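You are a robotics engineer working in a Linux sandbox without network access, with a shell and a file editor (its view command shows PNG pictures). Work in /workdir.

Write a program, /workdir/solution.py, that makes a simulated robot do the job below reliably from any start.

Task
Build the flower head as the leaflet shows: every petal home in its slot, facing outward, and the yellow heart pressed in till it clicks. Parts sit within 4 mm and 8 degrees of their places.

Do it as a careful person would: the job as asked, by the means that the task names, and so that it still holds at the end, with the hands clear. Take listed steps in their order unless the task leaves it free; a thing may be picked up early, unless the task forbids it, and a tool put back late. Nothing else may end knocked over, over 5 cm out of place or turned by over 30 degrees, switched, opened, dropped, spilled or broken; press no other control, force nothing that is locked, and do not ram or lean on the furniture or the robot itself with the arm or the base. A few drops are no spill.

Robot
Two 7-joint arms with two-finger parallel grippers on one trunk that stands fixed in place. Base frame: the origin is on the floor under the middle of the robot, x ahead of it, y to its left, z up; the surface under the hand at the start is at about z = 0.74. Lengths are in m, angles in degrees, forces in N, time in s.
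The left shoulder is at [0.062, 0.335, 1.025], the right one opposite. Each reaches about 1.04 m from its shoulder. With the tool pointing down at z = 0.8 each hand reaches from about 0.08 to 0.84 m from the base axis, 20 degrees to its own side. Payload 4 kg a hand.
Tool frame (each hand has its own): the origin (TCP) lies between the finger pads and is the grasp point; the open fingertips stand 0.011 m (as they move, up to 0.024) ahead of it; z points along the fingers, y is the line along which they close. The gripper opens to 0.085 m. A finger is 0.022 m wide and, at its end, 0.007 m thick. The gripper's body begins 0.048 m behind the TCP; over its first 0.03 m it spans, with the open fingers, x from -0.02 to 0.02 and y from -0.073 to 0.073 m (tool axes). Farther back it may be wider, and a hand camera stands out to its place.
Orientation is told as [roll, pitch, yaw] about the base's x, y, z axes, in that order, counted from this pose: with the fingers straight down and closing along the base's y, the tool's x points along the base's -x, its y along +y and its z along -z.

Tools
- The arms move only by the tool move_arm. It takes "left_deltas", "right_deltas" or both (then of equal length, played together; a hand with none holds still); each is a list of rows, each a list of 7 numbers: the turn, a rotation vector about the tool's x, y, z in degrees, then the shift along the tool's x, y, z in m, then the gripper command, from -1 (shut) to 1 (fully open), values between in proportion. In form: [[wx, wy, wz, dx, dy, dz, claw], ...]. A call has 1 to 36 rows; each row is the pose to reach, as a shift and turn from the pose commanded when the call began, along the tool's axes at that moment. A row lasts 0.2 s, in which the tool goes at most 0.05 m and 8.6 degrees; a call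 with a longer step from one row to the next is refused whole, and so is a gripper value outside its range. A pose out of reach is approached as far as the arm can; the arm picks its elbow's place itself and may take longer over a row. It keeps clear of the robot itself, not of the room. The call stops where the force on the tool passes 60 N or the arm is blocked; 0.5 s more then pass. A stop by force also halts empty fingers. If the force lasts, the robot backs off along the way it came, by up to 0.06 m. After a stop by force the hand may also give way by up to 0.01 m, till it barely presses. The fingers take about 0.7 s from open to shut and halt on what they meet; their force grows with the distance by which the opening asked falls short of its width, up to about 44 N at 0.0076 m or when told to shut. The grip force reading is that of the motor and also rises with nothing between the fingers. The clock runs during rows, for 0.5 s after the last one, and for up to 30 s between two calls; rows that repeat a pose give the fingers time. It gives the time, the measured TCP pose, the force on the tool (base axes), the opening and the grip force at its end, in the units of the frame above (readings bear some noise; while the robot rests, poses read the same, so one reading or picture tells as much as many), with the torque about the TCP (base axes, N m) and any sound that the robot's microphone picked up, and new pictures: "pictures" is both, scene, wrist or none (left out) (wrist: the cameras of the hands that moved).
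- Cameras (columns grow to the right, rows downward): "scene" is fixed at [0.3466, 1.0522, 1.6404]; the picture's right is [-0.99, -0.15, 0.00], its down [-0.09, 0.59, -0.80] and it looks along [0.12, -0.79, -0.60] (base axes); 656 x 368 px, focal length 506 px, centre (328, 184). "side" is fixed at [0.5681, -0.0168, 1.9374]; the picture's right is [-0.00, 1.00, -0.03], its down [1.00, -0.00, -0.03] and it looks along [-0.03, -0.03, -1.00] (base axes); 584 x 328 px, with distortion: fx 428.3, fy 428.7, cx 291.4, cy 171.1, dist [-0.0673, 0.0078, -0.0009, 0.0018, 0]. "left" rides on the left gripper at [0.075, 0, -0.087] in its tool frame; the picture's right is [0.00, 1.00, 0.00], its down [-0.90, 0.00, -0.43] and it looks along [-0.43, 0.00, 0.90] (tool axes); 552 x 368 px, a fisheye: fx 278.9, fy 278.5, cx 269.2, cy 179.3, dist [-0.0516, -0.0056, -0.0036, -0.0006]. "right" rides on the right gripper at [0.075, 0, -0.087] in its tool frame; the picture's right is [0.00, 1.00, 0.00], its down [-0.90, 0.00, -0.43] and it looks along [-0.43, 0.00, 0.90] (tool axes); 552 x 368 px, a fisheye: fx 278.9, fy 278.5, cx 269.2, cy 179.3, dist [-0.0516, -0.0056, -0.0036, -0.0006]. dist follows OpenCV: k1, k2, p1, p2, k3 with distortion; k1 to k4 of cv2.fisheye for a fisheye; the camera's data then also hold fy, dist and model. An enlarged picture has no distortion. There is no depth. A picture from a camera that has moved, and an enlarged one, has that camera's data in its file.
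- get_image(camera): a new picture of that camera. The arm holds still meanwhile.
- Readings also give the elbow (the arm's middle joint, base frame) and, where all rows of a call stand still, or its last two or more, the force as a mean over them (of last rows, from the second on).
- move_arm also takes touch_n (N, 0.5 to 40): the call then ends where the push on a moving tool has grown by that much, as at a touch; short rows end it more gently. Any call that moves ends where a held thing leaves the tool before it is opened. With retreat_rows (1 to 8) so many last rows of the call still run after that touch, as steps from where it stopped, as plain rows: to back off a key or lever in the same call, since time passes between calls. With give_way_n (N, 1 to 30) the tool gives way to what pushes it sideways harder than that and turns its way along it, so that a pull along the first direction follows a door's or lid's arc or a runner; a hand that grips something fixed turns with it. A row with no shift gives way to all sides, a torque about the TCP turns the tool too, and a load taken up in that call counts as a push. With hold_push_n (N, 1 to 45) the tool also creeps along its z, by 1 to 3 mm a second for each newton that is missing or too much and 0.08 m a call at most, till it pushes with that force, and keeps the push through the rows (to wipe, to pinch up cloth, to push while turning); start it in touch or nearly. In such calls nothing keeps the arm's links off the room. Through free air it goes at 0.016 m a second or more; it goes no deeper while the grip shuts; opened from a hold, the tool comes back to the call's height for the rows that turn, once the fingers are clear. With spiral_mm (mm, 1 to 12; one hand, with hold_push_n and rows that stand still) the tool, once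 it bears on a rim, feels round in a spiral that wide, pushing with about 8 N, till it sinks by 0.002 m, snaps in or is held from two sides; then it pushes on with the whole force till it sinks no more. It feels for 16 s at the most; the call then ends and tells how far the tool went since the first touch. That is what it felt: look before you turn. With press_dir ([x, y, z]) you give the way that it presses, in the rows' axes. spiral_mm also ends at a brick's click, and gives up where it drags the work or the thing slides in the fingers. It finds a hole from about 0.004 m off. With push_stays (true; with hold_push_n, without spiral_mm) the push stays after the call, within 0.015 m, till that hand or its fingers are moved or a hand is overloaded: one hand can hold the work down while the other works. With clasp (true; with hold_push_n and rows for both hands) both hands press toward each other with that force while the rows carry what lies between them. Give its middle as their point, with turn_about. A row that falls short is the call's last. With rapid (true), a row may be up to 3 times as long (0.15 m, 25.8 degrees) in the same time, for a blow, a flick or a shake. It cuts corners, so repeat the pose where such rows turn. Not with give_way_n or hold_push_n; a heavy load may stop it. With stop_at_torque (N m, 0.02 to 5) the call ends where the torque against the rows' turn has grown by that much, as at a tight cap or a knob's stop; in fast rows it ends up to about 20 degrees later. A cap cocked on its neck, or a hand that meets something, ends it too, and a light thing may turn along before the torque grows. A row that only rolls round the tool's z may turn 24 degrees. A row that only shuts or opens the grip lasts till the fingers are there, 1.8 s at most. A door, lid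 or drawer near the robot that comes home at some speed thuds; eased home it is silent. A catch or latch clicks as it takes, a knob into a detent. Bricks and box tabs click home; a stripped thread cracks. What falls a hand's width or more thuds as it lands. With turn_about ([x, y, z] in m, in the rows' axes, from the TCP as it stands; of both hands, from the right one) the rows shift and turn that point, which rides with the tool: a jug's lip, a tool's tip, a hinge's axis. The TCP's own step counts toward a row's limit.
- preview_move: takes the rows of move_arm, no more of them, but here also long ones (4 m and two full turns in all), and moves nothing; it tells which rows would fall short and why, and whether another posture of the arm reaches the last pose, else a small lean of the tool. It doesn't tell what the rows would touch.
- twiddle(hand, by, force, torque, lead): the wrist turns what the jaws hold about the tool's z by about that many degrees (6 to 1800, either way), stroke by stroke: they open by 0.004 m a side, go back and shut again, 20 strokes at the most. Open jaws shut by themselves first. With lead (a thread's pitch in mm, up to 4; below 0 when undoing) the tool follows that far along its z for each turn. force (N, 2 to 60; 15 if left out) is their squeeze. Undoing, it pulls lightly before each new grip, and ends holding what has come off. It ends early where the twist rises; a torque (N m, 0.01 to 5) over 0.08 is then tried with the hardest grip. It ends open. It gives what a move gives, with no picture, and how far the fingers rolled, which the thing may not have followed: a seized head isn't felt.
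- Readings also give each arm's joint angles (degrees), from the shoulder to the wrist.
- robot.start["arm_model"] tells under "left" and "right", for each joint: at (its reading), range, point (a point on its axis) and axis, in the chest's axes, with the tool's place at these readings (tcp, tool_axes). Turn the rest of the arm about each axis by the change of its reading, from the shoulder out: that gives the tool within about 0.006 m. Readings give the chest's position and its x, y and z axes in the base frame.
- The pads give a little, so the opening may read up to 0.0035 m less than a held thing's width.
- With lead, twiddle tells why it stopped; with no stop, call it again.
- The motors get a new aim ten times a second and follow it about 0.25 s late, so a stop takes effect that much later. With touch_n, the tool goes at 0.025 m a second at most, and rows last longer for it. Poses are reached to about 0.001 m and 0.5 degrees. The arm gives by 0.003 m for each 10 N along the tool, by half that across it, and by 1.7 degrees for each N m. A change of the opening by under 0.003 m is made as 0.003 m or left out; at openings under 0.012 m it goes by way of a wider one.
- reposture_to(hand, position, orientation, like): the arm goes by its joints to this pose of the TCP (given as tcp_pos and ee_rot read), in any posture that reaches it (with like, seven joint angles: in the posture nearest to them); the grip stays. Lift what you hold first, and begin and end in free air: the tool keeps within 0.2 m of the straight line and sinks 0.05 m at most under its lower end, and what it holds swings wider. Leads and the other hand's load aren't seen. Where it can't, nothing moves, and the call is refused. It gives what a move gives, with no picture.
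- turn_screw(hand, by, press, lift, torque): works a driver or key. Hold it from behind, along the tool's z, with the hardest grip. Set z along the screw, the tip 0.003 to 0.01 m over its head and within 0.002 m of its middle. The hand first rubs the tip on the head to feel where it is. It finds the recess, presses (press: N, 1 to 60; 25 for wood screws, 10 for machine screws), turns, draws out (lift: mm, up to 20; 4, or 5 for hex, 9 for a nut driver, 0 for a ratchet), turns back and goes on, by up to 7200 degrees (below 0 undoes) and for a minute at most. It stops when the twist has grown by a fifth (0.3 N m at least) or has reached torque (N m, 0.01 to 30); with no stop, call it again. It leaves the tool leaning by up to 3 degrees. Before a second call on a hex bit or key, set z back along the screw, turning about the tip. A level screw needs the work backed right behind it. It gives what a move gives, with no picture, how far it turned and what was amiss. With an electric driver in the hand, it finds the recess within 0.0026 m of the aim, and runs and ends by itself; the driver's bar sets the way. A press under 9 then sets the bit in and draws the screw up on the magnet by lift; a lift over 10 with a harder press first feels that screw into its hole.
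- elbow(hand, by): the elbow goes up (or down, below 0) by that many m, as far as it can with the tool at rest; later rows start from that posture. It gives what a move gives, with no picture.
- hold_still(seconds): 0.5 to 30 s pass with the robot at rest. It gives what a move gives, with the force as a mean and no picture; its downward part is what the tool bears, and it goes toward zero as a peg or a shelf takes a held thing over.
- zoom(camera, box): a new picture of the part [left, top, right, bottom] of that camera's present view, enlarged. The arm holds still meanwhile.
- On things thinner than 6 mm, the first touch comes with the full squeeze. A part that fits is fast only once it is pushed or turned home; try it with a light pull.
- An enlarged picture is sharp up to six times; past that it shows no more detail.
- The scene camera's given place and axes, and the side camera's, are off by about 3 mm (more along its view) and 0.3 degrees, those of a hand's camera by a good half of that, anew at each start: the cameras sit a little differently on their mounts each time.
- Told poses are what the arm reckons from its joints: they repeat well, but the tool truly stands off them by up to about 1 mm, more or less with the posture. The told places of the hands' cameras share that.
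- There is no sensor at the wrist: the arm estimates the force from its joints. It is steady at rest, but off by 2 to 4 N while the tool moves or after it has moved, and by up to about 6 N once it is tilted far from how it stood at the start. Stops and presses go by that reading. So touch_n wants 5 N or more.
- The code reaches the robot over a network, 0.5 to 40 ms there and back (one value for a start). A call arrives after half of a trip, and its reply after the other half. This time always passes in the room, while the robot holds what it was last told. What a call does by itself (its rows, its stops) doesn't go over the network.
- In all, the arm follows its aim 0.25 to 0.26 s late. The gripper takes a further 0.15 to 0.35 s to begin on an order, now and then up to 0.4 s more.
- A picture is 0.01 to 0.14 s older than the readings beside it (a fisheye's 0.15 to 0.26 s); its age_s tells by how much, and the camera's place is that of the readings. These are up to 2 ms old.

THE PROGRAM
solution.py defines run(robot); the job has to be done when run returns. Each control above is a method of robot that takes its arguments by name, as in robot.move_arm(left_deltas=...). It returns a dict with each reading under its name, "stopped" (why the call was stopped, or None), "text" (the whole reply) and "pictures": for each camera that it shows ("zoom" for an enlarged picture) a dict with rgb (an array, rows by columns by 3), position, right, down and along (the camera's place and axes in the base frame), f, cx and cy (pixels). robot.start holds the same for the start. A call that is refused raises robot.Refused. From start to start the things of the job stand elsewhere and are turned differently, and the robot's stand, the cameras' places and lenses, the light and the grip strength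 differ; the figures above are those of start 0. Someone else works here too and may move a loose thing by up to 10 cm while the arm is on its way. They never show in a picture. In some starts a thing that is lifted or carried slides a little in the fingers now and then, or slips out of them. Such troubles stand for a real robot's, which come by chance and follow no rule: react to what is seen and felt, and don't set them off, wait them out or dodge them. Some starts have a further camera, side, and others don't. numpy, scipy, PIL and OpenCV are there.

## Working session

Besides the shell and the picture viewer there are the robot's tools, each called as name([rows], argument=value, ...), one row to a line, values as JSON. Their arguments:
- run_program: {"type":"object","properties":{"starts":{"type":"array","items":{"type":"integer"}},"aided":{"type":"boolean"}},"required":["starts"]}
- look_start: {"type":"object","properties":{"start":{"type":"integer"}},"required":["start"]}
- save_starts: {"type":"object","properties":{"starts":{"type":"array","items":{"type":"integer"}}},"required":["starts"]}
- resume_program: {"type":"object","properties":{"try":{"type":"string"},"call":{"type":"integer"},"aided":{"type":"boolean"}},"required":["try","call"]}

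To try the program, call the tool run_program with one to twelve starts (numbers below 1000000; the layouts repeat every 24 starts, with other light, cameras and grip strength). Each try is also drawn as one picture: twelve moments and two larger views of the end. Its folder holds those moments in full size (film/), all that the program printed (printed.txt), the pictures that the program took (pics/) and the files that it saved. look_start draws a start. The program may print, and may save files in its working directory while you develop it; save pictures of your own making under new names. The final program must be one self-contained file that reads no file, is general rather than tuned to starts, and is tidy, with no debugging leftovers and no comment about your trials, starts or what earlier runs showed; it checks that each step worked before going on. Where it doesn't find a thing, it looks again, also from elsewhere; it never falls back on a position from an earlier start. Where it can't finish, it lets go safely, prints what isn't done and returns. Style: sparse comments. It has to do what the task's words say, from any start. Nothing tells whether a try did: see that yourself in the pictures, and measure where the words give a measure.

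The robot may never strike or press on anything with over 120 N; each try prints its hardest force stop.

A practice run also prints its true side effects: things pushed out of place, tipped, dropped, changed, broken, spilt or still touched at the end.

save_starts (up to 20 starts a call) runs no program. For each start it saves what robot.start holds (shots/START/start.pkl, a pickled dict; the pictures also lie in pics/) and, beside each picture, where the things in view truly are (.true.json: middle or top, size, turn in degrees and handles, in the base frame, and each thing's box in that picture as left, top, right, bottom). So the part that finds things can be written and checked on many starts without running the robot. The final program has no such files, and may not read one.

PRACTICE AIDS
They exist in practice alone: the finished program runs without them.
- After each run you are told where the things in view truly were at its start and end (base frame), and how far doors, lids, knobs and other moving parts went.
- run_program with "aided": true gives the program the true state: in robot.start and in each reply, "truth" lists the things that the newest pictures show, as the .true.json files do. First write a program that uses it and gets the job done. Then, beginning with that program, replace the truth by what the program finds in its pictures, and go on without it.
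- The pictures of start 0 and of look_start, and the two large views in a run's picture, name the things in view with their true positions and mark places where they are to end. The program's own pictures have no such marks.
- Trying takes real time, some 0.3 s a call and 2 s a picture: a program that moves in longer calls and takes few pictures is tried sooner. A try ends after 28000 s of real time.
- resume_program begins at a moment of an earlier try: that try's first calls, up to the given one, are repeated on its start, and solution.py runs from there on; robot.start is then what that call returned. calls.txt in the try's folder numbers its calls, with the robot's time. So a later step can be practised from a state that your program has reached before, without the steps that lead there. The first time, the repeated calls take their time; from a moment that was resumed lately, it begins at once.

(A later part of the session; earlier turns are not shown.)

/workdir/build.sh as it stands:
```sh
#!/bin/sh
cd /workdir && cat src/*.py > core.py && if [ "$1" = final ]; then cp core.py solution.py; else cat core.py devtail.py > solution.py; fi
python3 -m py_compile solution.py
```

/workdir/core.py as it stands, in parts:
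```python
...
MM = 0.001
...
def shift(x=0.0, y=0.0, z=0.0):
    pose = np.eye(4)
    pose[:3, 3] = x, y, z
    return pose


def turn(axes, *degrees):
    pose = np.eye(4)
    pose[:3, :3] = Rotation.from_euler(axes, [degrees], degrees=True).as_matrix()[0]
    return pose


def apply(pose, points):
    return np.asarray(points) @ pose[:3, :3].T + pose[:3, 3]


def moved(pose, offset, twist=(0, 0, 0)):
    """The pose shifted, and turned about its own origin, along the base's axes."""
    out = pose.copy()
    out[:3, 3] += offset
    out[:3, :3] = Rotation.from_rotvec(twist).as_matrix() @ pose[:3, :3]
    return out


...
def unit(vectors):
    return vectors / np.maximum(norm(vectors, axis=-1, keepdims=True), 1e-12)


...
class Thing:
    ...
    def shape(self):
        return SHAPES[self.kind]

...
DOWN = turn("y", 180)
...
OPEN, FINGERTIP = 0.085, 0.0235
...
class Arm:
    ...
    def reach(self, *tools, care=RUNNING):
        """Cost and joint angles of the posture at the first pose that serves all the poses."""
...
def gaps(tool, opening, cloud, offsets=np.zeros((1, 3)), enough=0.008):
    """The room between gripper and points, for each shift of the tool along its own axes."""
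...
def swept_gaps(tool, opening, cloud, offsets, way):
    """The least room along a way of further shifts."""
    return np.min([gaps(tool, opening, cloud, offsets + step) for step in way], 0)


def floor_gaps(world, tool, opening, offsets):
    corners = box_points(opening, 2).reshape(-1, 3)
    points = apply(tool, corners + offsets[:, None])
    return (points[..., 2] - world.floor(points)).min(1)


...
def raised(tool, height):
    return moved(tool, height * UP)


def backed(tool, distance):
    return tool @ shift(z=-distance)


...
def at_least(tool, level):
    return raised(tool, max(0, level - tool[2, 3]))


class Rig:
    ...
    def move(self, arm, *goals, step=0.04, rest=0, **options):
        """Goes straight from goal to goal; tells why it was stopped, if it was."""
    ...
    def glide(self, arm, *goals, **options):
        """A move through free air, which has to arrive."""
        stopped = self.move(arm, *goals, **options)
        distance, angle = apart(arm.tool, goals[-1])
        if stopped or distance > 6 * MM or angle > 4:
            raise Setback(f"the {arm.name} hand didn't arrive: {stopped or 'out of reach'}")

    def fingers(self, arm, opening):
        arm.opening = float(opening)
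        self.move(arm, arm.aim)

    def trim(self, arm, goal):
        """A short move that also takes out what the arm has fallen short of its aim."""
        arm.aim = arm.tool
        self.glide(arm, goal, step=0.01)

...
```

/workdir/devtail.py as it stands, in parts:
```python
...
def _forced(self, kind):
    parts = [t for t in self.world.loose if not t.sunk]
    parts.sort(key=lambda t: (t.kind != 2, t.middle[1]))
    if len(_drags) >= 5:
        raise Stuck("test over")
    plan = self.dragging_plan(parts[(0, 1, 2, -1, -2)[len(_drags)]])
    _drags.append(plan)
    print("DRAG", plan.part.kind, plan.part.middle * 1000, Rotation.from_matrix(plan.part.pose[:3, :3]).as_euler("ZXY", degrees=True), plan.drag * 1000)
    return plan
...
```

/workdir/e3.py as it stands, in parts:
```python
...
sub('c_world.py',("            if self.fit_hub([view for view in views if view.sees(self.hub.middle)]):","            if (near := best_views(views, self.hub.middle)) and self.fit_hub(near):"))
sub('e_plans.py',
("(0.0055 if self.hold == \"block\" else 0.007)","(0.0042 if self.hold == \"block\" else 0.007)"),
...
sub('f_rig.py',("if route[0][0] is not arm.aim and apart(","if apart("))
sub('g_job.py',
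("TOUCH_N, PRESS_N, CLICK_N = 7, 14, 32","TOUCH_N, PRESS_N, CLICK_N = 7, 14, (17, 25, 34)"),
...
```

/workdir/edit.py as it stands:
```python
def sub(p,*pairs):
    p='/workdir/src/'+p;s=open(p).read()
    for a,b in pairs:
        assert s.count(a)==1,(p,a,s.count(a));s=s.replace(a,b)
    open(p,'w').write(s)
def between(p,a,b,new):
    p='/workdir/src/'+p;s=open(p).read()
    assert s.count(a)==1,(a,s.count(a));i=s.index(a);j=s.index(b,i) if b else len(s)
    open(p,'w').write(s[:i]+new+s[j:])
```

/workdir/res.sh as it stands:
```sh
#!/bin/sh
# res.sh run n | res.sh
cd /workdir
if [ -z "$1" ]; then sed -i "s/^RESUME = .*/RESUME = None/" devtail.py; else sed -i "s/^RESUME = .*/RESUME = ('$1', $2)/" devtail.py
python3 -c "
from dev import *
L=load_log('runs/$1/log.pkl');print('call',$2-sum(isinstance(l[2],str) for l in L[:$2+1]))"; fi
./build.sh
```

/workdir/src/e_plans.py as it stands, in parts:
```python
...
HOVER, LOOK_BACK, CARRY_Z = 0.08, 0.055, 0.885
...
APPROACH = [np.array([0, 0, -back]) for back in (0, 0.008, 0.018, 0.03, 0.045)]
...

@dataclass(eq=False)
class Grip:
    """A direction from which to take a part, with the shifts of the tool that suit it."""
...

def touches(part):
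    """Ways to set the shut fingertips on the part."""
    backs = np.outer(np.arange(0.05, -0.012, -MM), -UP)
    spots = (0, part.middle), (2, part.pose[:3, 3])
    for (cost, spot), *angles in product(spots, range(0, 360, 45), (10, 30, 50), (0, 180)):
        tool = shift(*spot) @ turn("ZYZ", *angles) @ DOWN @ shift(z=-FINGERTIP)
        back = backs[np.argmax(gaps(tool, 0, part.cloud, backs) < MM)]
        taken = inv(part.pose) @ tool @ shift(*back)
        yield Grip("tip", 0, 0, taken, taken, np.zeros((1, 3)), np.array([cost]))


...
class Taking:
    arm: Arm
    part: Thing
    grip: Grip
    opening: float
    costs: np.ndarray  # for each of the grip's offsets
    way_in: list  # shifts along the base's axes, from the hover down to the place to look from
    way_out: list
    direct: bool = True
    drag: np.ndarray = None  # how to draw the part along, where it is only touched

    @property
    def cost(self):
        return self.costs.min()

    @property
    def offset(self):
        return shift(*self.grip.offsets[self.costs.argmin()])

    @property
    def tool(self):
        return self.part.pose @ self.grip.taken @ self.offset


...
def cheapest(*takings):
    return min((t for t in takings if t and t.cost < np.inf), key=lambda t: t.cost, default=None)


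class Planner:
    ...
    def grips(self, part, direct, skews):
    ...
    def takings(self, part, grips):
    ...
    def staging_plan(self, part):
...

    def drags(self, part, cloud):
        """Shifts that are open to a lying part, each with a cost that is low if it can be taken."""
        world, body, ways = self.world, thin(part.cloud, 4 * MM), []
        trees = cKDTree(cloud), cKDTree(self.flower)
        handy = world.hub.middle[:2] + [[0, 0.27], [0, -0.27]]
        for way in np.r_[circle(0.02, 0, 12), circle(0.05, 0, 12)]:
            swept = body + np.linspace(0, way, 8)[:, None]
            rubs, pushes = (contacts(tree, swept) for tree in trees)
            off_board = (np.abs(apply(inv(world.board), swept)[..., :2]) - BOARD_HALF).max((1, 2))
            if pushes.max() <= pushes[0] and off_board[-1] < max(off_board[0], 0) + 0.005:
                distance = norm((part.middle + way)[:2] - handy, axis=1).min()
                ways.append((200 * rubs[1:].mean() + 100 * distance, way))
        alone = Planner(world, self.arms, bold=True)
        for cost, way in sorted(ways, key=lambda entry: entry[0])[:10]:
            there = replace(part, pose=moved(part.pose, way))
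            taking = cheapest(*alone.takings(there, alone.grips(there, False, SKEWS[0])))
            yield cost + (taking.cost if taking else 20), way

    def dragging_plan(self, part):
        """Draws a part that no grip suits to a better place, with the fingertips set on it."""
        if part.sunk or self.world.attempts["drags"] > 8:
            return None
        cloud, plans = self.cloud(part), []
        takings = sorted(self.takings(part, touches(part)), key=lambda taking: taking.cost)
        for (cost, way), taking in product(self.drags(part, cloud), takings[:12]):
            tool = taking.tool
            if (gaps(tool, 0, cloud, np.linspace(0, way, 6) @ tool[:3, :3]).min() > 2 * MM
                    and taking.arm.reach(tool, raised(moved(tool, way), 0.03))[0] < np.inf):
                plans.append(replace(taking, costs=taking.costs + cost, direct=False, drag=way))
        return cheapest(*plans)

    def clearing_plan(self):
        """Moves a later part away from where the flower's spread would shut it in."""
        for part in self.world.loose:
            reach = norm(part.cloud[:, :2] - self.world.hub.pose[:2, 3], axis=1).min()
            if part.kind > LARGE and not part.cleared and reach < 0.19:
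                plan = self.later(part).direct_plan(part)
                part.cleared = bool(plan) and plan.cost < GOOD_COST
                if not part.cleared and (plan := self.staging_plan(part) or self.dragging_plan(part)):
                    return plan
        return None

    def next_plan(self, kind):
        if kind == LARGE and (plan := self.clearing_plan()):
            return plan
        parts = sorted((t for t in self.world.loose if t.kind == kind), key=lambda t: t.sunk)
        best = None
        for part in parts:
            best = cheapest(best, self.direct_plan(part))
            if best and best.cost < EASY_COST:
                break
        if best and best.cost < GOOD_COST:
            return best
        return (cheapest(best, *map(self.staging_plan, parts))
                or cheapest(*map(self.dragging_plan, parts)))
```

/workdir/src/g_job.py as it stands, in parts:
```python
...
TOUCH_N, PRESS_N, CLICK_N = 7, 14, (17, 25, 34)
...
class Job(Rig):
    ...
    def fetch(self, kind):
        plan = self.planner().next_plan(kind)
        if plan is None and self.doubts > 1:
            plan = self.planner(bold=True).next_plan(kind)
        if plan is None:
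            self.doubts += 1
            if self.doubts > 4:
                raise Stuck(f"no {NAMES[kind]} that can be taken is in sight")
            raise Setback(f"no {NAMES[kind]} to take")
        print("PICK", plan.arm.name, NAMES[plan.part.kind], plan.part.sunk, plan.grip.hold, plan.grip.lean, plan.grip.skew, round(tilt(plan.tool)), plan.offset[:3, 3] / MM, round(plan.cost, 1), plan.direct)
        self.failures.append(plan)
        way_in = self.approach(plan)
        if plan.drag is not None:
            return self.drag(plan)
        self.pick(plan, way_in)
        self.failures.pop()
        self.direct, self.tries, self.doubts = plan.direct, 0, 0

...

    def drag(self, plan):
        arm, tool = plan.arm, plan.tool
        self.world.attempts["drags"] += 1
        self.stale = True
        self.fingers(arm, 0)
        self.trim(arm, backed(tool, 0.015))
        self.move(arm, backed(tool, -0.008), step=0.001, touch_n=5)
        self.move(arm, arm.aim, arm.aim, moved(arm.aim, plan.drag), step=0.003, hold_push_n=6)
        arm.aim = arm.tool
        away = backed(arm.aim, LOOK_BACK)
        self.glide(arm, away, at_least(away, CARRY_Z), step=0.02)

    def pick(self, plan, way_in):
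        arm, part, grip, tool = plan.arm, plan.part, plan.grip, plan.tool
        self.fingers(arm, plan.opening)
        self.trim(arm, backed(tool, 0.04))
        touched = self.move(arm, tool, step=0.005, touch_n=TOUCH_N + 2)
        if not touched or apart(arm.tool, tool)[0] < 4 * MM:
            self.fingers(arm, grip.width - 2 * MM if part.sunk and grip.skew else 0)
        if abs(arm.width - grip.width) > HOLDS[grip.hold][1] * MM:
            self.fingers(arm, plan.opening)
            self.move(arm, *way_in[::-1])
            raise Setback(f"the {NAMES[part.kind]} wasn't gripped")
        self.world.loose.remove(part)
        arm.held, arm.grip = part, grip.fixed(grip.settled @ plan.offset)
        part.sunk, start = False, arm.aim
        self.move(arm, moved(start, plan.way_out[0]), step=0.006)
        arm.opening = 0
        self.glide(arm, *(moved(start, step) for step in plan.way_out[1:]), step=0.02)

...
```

```bash
cd /workdir; python3 - <<'E'
from edit import *
f='e_plans.py'
between(f,'def touches(part):','@dataclass\nclass Taking','')
sub(f,('''    drag: np.ndarray = None  # how to draw the part along, where it is only touched
''','''    push: np.ndarray = None  # the fingers' way, where they only push the part
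'''),('def drags(self','def shifts(self'),
('self.staging_plan(part) or self.dragging_plan(part)','self.staging_plan(part) or self.pushing_plan(part)'),
('map(self.dragging_plan','map(self.pushing_plan'))
between(f,'    def dragging_plan(self, part):','    def clearing_plan(','''    def stances(self, part, way):
        """Places for the shut fingertips behind the part, as grips."""
        outward, bearing = (np.degrees(np.arctan2(y, x))
                            for x, y, _ in (part.middle - self.world.hub.middle, way))
        for share, lean, spin in product((0.6, 0, 1), (0, 25, 50), (0, 180)):
            spot = apply(part.pose, share * part.shape.middle)
            tool = (shift(*spot) @ turn("ZYZ", outward, lean, bearing - outward + spin) @ DOWN
                    @ shift(z=-FINGERTIP))
            backs = np.outer(np.arange(-0.02, 0.09, 0.002), -unit(way)) @ tool[:3, :3]
            tool = raised(tool, 3 * MM - floor_gaps(self.world, tool, 0, backs).min())
            clear = swept_gaps(tool, 0, part.cloud, backs[10:], APPROACH) > 4 * MM
            if clear.any() and not clear[0]:
                taken = inv(part.pose) @ tool @ shift(*backs[10 + clear.argmax()])
                yield Grip("tip", 0, 0, taken, taken, np.zeros((1, 3)), np.array([abs(share - 0.6) * 8]))

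    def pushing_plan(self, part):
        """Pushes a part that no grip suits to a better place."""
        if part.sunk or self.world.attempts["pushes"] > 8:
            return None
        cloud, plans = self.cloud(part), []
        for cost, way in self.shifts(part, cloud):
            push = way + 0.006 * unit(way)
            for taking in self.takings(part, self.stances(part, way)):
                tool = taking.tool
                if (gaps(tool, 0, cloud, np.linspace(0, push, 8) @ tool[:3, :3]).min() > 2 * MM
                        and taking.arm.reach(tool, raised(moved(tool, push), 0.03))[0] < np.inf):
                    plans.append(replace(taking, costs=taking.costs + cost, direct=False, push=push))
        return cheapest(*plans)

''')
between('g_job.py','    def drag(self, plan):','    def pick(self','''    def push(self, plan):
        arm, tool = plan.arm, plan.tool
        self.world.attempts["pushes"] += 1
        self.stale = True
        self.fingers(arm, 0)
        self.trim(arm, backed(tool, 0.04))
        self.move(arm, tool, step=0.005, touch_n=TOUCH_N)
        self.move(arm, moved(arm.aim, plan.push), step=0.004, touch_n=TOUCH_N)
        clear = moved(arm.aim, -0.004 * unit(plan.push))
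        away = backed(clear, LOOK_BACK)
        self.glide(arm, clear, away, at_least(away, CARRY_Z), step=0.02)

''')
sub('g_job.py',('''        if plan.drag is not None:
            return self.drag(plan)''','''        if plan.push is not None:
            return self.push(plan)'''))
E
sed -i 's/k\.drag/k.push/g; s/drags/pushes/' mc.py; sed -i 's/dragging_plan/pushing_plan/; s/plan.drag/plan.push/' devtail.py; ./res.sh 016_start5 60;  (timeout 560 python3 mc.py 2 "[63,66,76,84,107,131,134,174,180]" > v/mc2.txt 2>&1 &) ; timeout 560 python3 mc.py 2 "[1,2,3,18,38,48,50,55,59]" b > v/mc2b.txt 2>&1; sleep 2; cat v/mc2b.txt v/mc2.txt
```

```text
call 60
k2b n1 w5 [ 300. -267.  752.] [135.   0. -90.] hub 370 <drag[48. 28.  0.] tilt0:24> [blade0s0:15] 0s0:4 20s
k2b n2 w1 [316. 159. 752.] [-63.   0. -90.] hub 208 pre <drag[56.  0.  0.] tilt0:25> pre <drag[-28.  48.   0.] tilt25:28> pre <drag[-13.  23.   0.] tilt0:26> pre <drag[13. 23.  0.] tilt0:25> [blade-15s0:15] 0s0:4 47s
k2b n3 w1 [296. -12. 752.] [-50.   0. -90.] hub 211 pre <drag[ 28. -48.   0.] tilt0:29> pre [blade0s0:15] 0s0:4 16s
k2b n18 w2 [335. -82. 752.] [-119.    0.  -90.] hub 128 pre <drag[ 28. -48.   0.] tilt25:19> pre [blade-15s0:15] 10s0:4 19s
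k2b n38 w3 [ 595. -424.  762.] [  72.    0. -123.] hub 472 <drag[-48.  28.   0.] tilt0:22> [block-180s0:14] 10s0:4 32s
k2b n48 w11 [ 498. -348.  753.] [173.  -0. -85.] hub 432 <drag[ 0. 56.  0.] tilt0:29> [blade-45s0:19] 0s0:4 15s
k2b n50 w2 [309.  12. 752.] [-113.    0.  -90.] hub 80 pre <drag[-28.  48.   0.] tilt25:41> pre <drag[28. 48.  0.] tilt25:30> pre <drag[26.  0.  0.] tilt0:28> STUCK 41s
k2b n55 w4 [628.  38. 752.] [ 29.   0. -90.] hub 143 pre <drag[48. 28.  0.] tilt0:29> pre [blade-30s0:16] 10s0:4 15s
k2b n59 w8 [ 528. -253.  752.] [-108.    2.  -90.] hub 205 pre <drag[-26.   0.   0.] tilt0:25> pre <drag[ 0. 26.  0.] tilt0:35> pre <drag[ 0. 26.  0.] tilt25:35> pre <drag[ 13. -23.   0.] tilt0:35> <drag[-23. -13.   0.] tilt25:33> <drag[26.  0.  0.] tilt0:33> <drag[-28.  48.   0.] tilt0:39> STUCK 87s
k2 n63 w8 [626.  55. 757.] [-114.   -0.   62.] hub 83 pre [block75s0:5] 10s0:4 8s
k2 n66 w4 [473.  25. 757.] [95. -2. 62.] hub 137 10s4:4 3s
k2 n76 w0 [544.  95. 757.] [-54.   0.  62.] hub 103 pre <drag[23. 13.  0.] tilt25:27> pre <drag[-26.   0.   0.] tilt0:39> pre <drag[ 23. -13.   0.] tilt0:25> pre <drag[-26.   0.   0.] tilt0:25> [block105s0:10] 0s0:4 59s
k2 n84 w6 [556. -92. 765.] [-142.  -18.   67.] hub 227 10s4:6 1s
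k2 n107 w1 [405. 202. 757.] [-76.   0.  62.] hub 85 pre [block60s0:5] 10s0:4 9s
k2 n131 w4 [ 637. -251.  760.] [135.   1.  48.] hub 205 pre <drag[ -0. -26.   0.] tilt0:25> 20s0:4 11s
k2 n134 w5 [447. -76. 757.] [73.  0. 62.] hub 69 pre [block75s0:5] 0s0:4 7s
k2 n174 w9 [ 491. -192.  757.] [-170.   -0.   62.] hub 349 <drag[ 13. -23.   0.] tilt0:14> 10s0:4 13s
k2 n180 w4 [ 642. -290.  757.] [-176.   -1.   62.] hub 263 <drag[13. 23.  0.] tilt0:18> 0s0:4 11s
```

resume_program(try="016_start5", call=60)

```text
start 5: the program ran to its end; ended at 785 s after 257 calls; force stops 0; side effects: none; picture: runs/020_start5/film.png
truly, at the start (base frame, m): flower hub middle [0.482, 0.039, 0.792], turned -17.0 degrees; large flower petal middle [0.389, 0.379, 0.774], turned -91.0 degrees; large flower petal middle [0.502, 0.377, 0.774], turned -91.0 degrees; large flower petal middle [0.69, 0.406, 0.744], turned -61.0 degrees; large flower petal middle [0.387, 0.285, 0.774], turned -91.0 degrees; large flower petal middle [0.5, 0.283, 0.774], turned -91.0 degrees; large flower petal middle [0.613, 0.282, 0.774], turned -91.0 degrees; large flower petal middle [0.612, 0.188, 0.774], turned -91.0 degrees; medium flower petal middle [0.517, -0.214, 0.783], turned -91.0 degrees; medium flower petal middle [0.516, -0.303, 0.783], turned -91.0 degrees; medium flower petal middle [0.515, -0.392, 0.783], turned -91.0 degrees; medium flower petal middle [0.617, -0.216, 0.783], turned -91.0 degrees; medium flower petal middle [0.616, -0.305, 0.783], turned -91.0 degrees; medium flower petal middle [0.615, -0.394, 0.783], turned -91.0 degrees; small flower petal middle [0.347, -0.093, 0.749], turned -177.0 degrees; small flower petal middle [0.409, -0.485, 0.747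], turned -95.0 degrees
truly, at the end (base frame, m): flower hub middle [0.482, 0.039, 0.792], turned -17.0 degrees; large flower petal middle [0.389, 0.379, 0.774], turned -91.0 degrees; large flower petal middle [0.502, 0.377, 0.774], turned -91.0 degrees; large flower petal middle [0.634, 0.407, 0.752], turned -136.0 degrees; large flower petal middle [0.387, 0.285, 0.774], turned -91.0 degrees; large flower petal middle [0.5, 0.283, 0.774], turned -91.0 degrees; large flower petal middle [0.613, 0.282, 0.774], turned -91.0 degrees; large flower petal middle [0.612, 0.188, 0.774], turned -91.0 degrees; medium flower petal middle [0.517, -0.214, 0.783], turned -91.0 degrees; medium flower petal middle [0.516, -0.303, 0.783], turned -91.0 degrees; medium flower petal middle [0.515, -0.392, 0.783], turned -91.0 degrees; medium flower petal middle [0.617, -0.216, 0.783], turned -91.0 degrees; medium flower petal middle [0.616, -0.305, 0.783], turned -91.0 degrees; medium flower petal middle [0.615, -0.394, 0.783], turned -91.0 degrees; small flower petal middle [0.347, -0.093, 0.749], turned -177.0 degrees; small flower petal middle [0.431, -0.437, 0.747], turned -87.0 degrees
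[0] DRAG 2 [ 408.3 -502.7  751.9] [-94.5   0.4  67.7] [28.  48.5  0. ]
[0] PICK right small petal False tip 0 0 0 [0. 0. 0.] 27.3 False
[51] found Counter({0: 7, 1: 6, 2: 5, 3: 1}) [(3, [332.0, 157.0, 771.0]), (0, [696.0, 395.0, 754.0]), (2, [375.0, -218.0, 771.0]), (2, [329.0, -93.0, 756.0]), (2, [433.0, -455.0, 752.0]), (2, [438.0, -202.0, 810.0])]
[51] DRAG 2 [ 375.3 -218.4  770.5] [56.1  7.  51.9] [ -0. -26.   0.]
[51] PICK right small petal False tip 0 0 0 [0. 0. 0.] 17.0 False
[102] found Counter({0: 7, 1: 6, 2: 5, 3: 1}) [(3, [332.0, 157.0, 770.0]), (0, [696.0, 396.0, 754.0]), (2, [378.0, -240.0, 768.0]), (2, [329.0, -92.0, 756.0]), (2, [433.0, -455.0, 752.0]), (2, [439.0, -202.0, 809.0])]
[102] DRAG 2 [ 438.6 -201.5  809.4] [-11.    0.2   3.2] [ -0. -26.   0.]
[102] PICK right small petal False tip 0 0 25 [0. 0. 0.] 17.1 False
[153] found Counter({0: 7, 1: 6, 2: 5, 3: 1}) [(3, [331.0, 157.0, 771.0]), (0, [696.0, 395.0, 754.0]), (2, [377.0, -240.0, 768.0]), (2, [466.0, -197.0, 765.0]), (2, [328.0, -93.0, 756.0]), (2, [433.0, -455.0, 752.0])]
[153] DRAG 0 [696.3 395.3 754. ] [-61.5  -1.1  30.9] [-28.  -48.5   0. ]
[153] PICK left large petal False tip 0 0 0 [0. 0. 0.] 24.9 False
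[204] found Counter({0: 7, 1: 6, 2: 5, 3: 1}) [(3, [331.0, 157.0, 771.0]), (0, [631.0, 395.0, 763.0]), (2, [377.0, -239.0, 769.0]), (2, [466.0, -197.0, 765.0]), (2, [329.0, -92.0, 757.0]), (2, [433.0, -455.0, 752.0])]
[204] DRAG 3 [331.3 157.  771.1] [-27.6   0.   80.5] [28.  48.5  0. ]
[204] PICK right heart False tip 0 0 25 [0. 0. 0.] 17.2 False
[255] found Counter({0: 7, 1: 6, 2: 5, 3: 1}) [(3, [351.0, 206.0, 771.0]), (0, [631.0, 395.0, 763.0]), (2, [378.0, -240.0, 768.0]), (2, [466.0, -197.0, 764.0]), (2, [329.0, -93.0, 756.0]), (2, [433.0, -455.0, 752.0])]
[255] Not finished: test over. Seats still empty: {'large petal': 7, 'medium petal': 6, 'small petal': 5, 'heart': 1}.
cpu 136 calls 257 refused 0
```

```bash
cd /workdir; cp v/devtail_plain.py devtail.py; ./res.sh; grep -n "^RESUME" solution.py
```

```text
2131:RESUME = None
```

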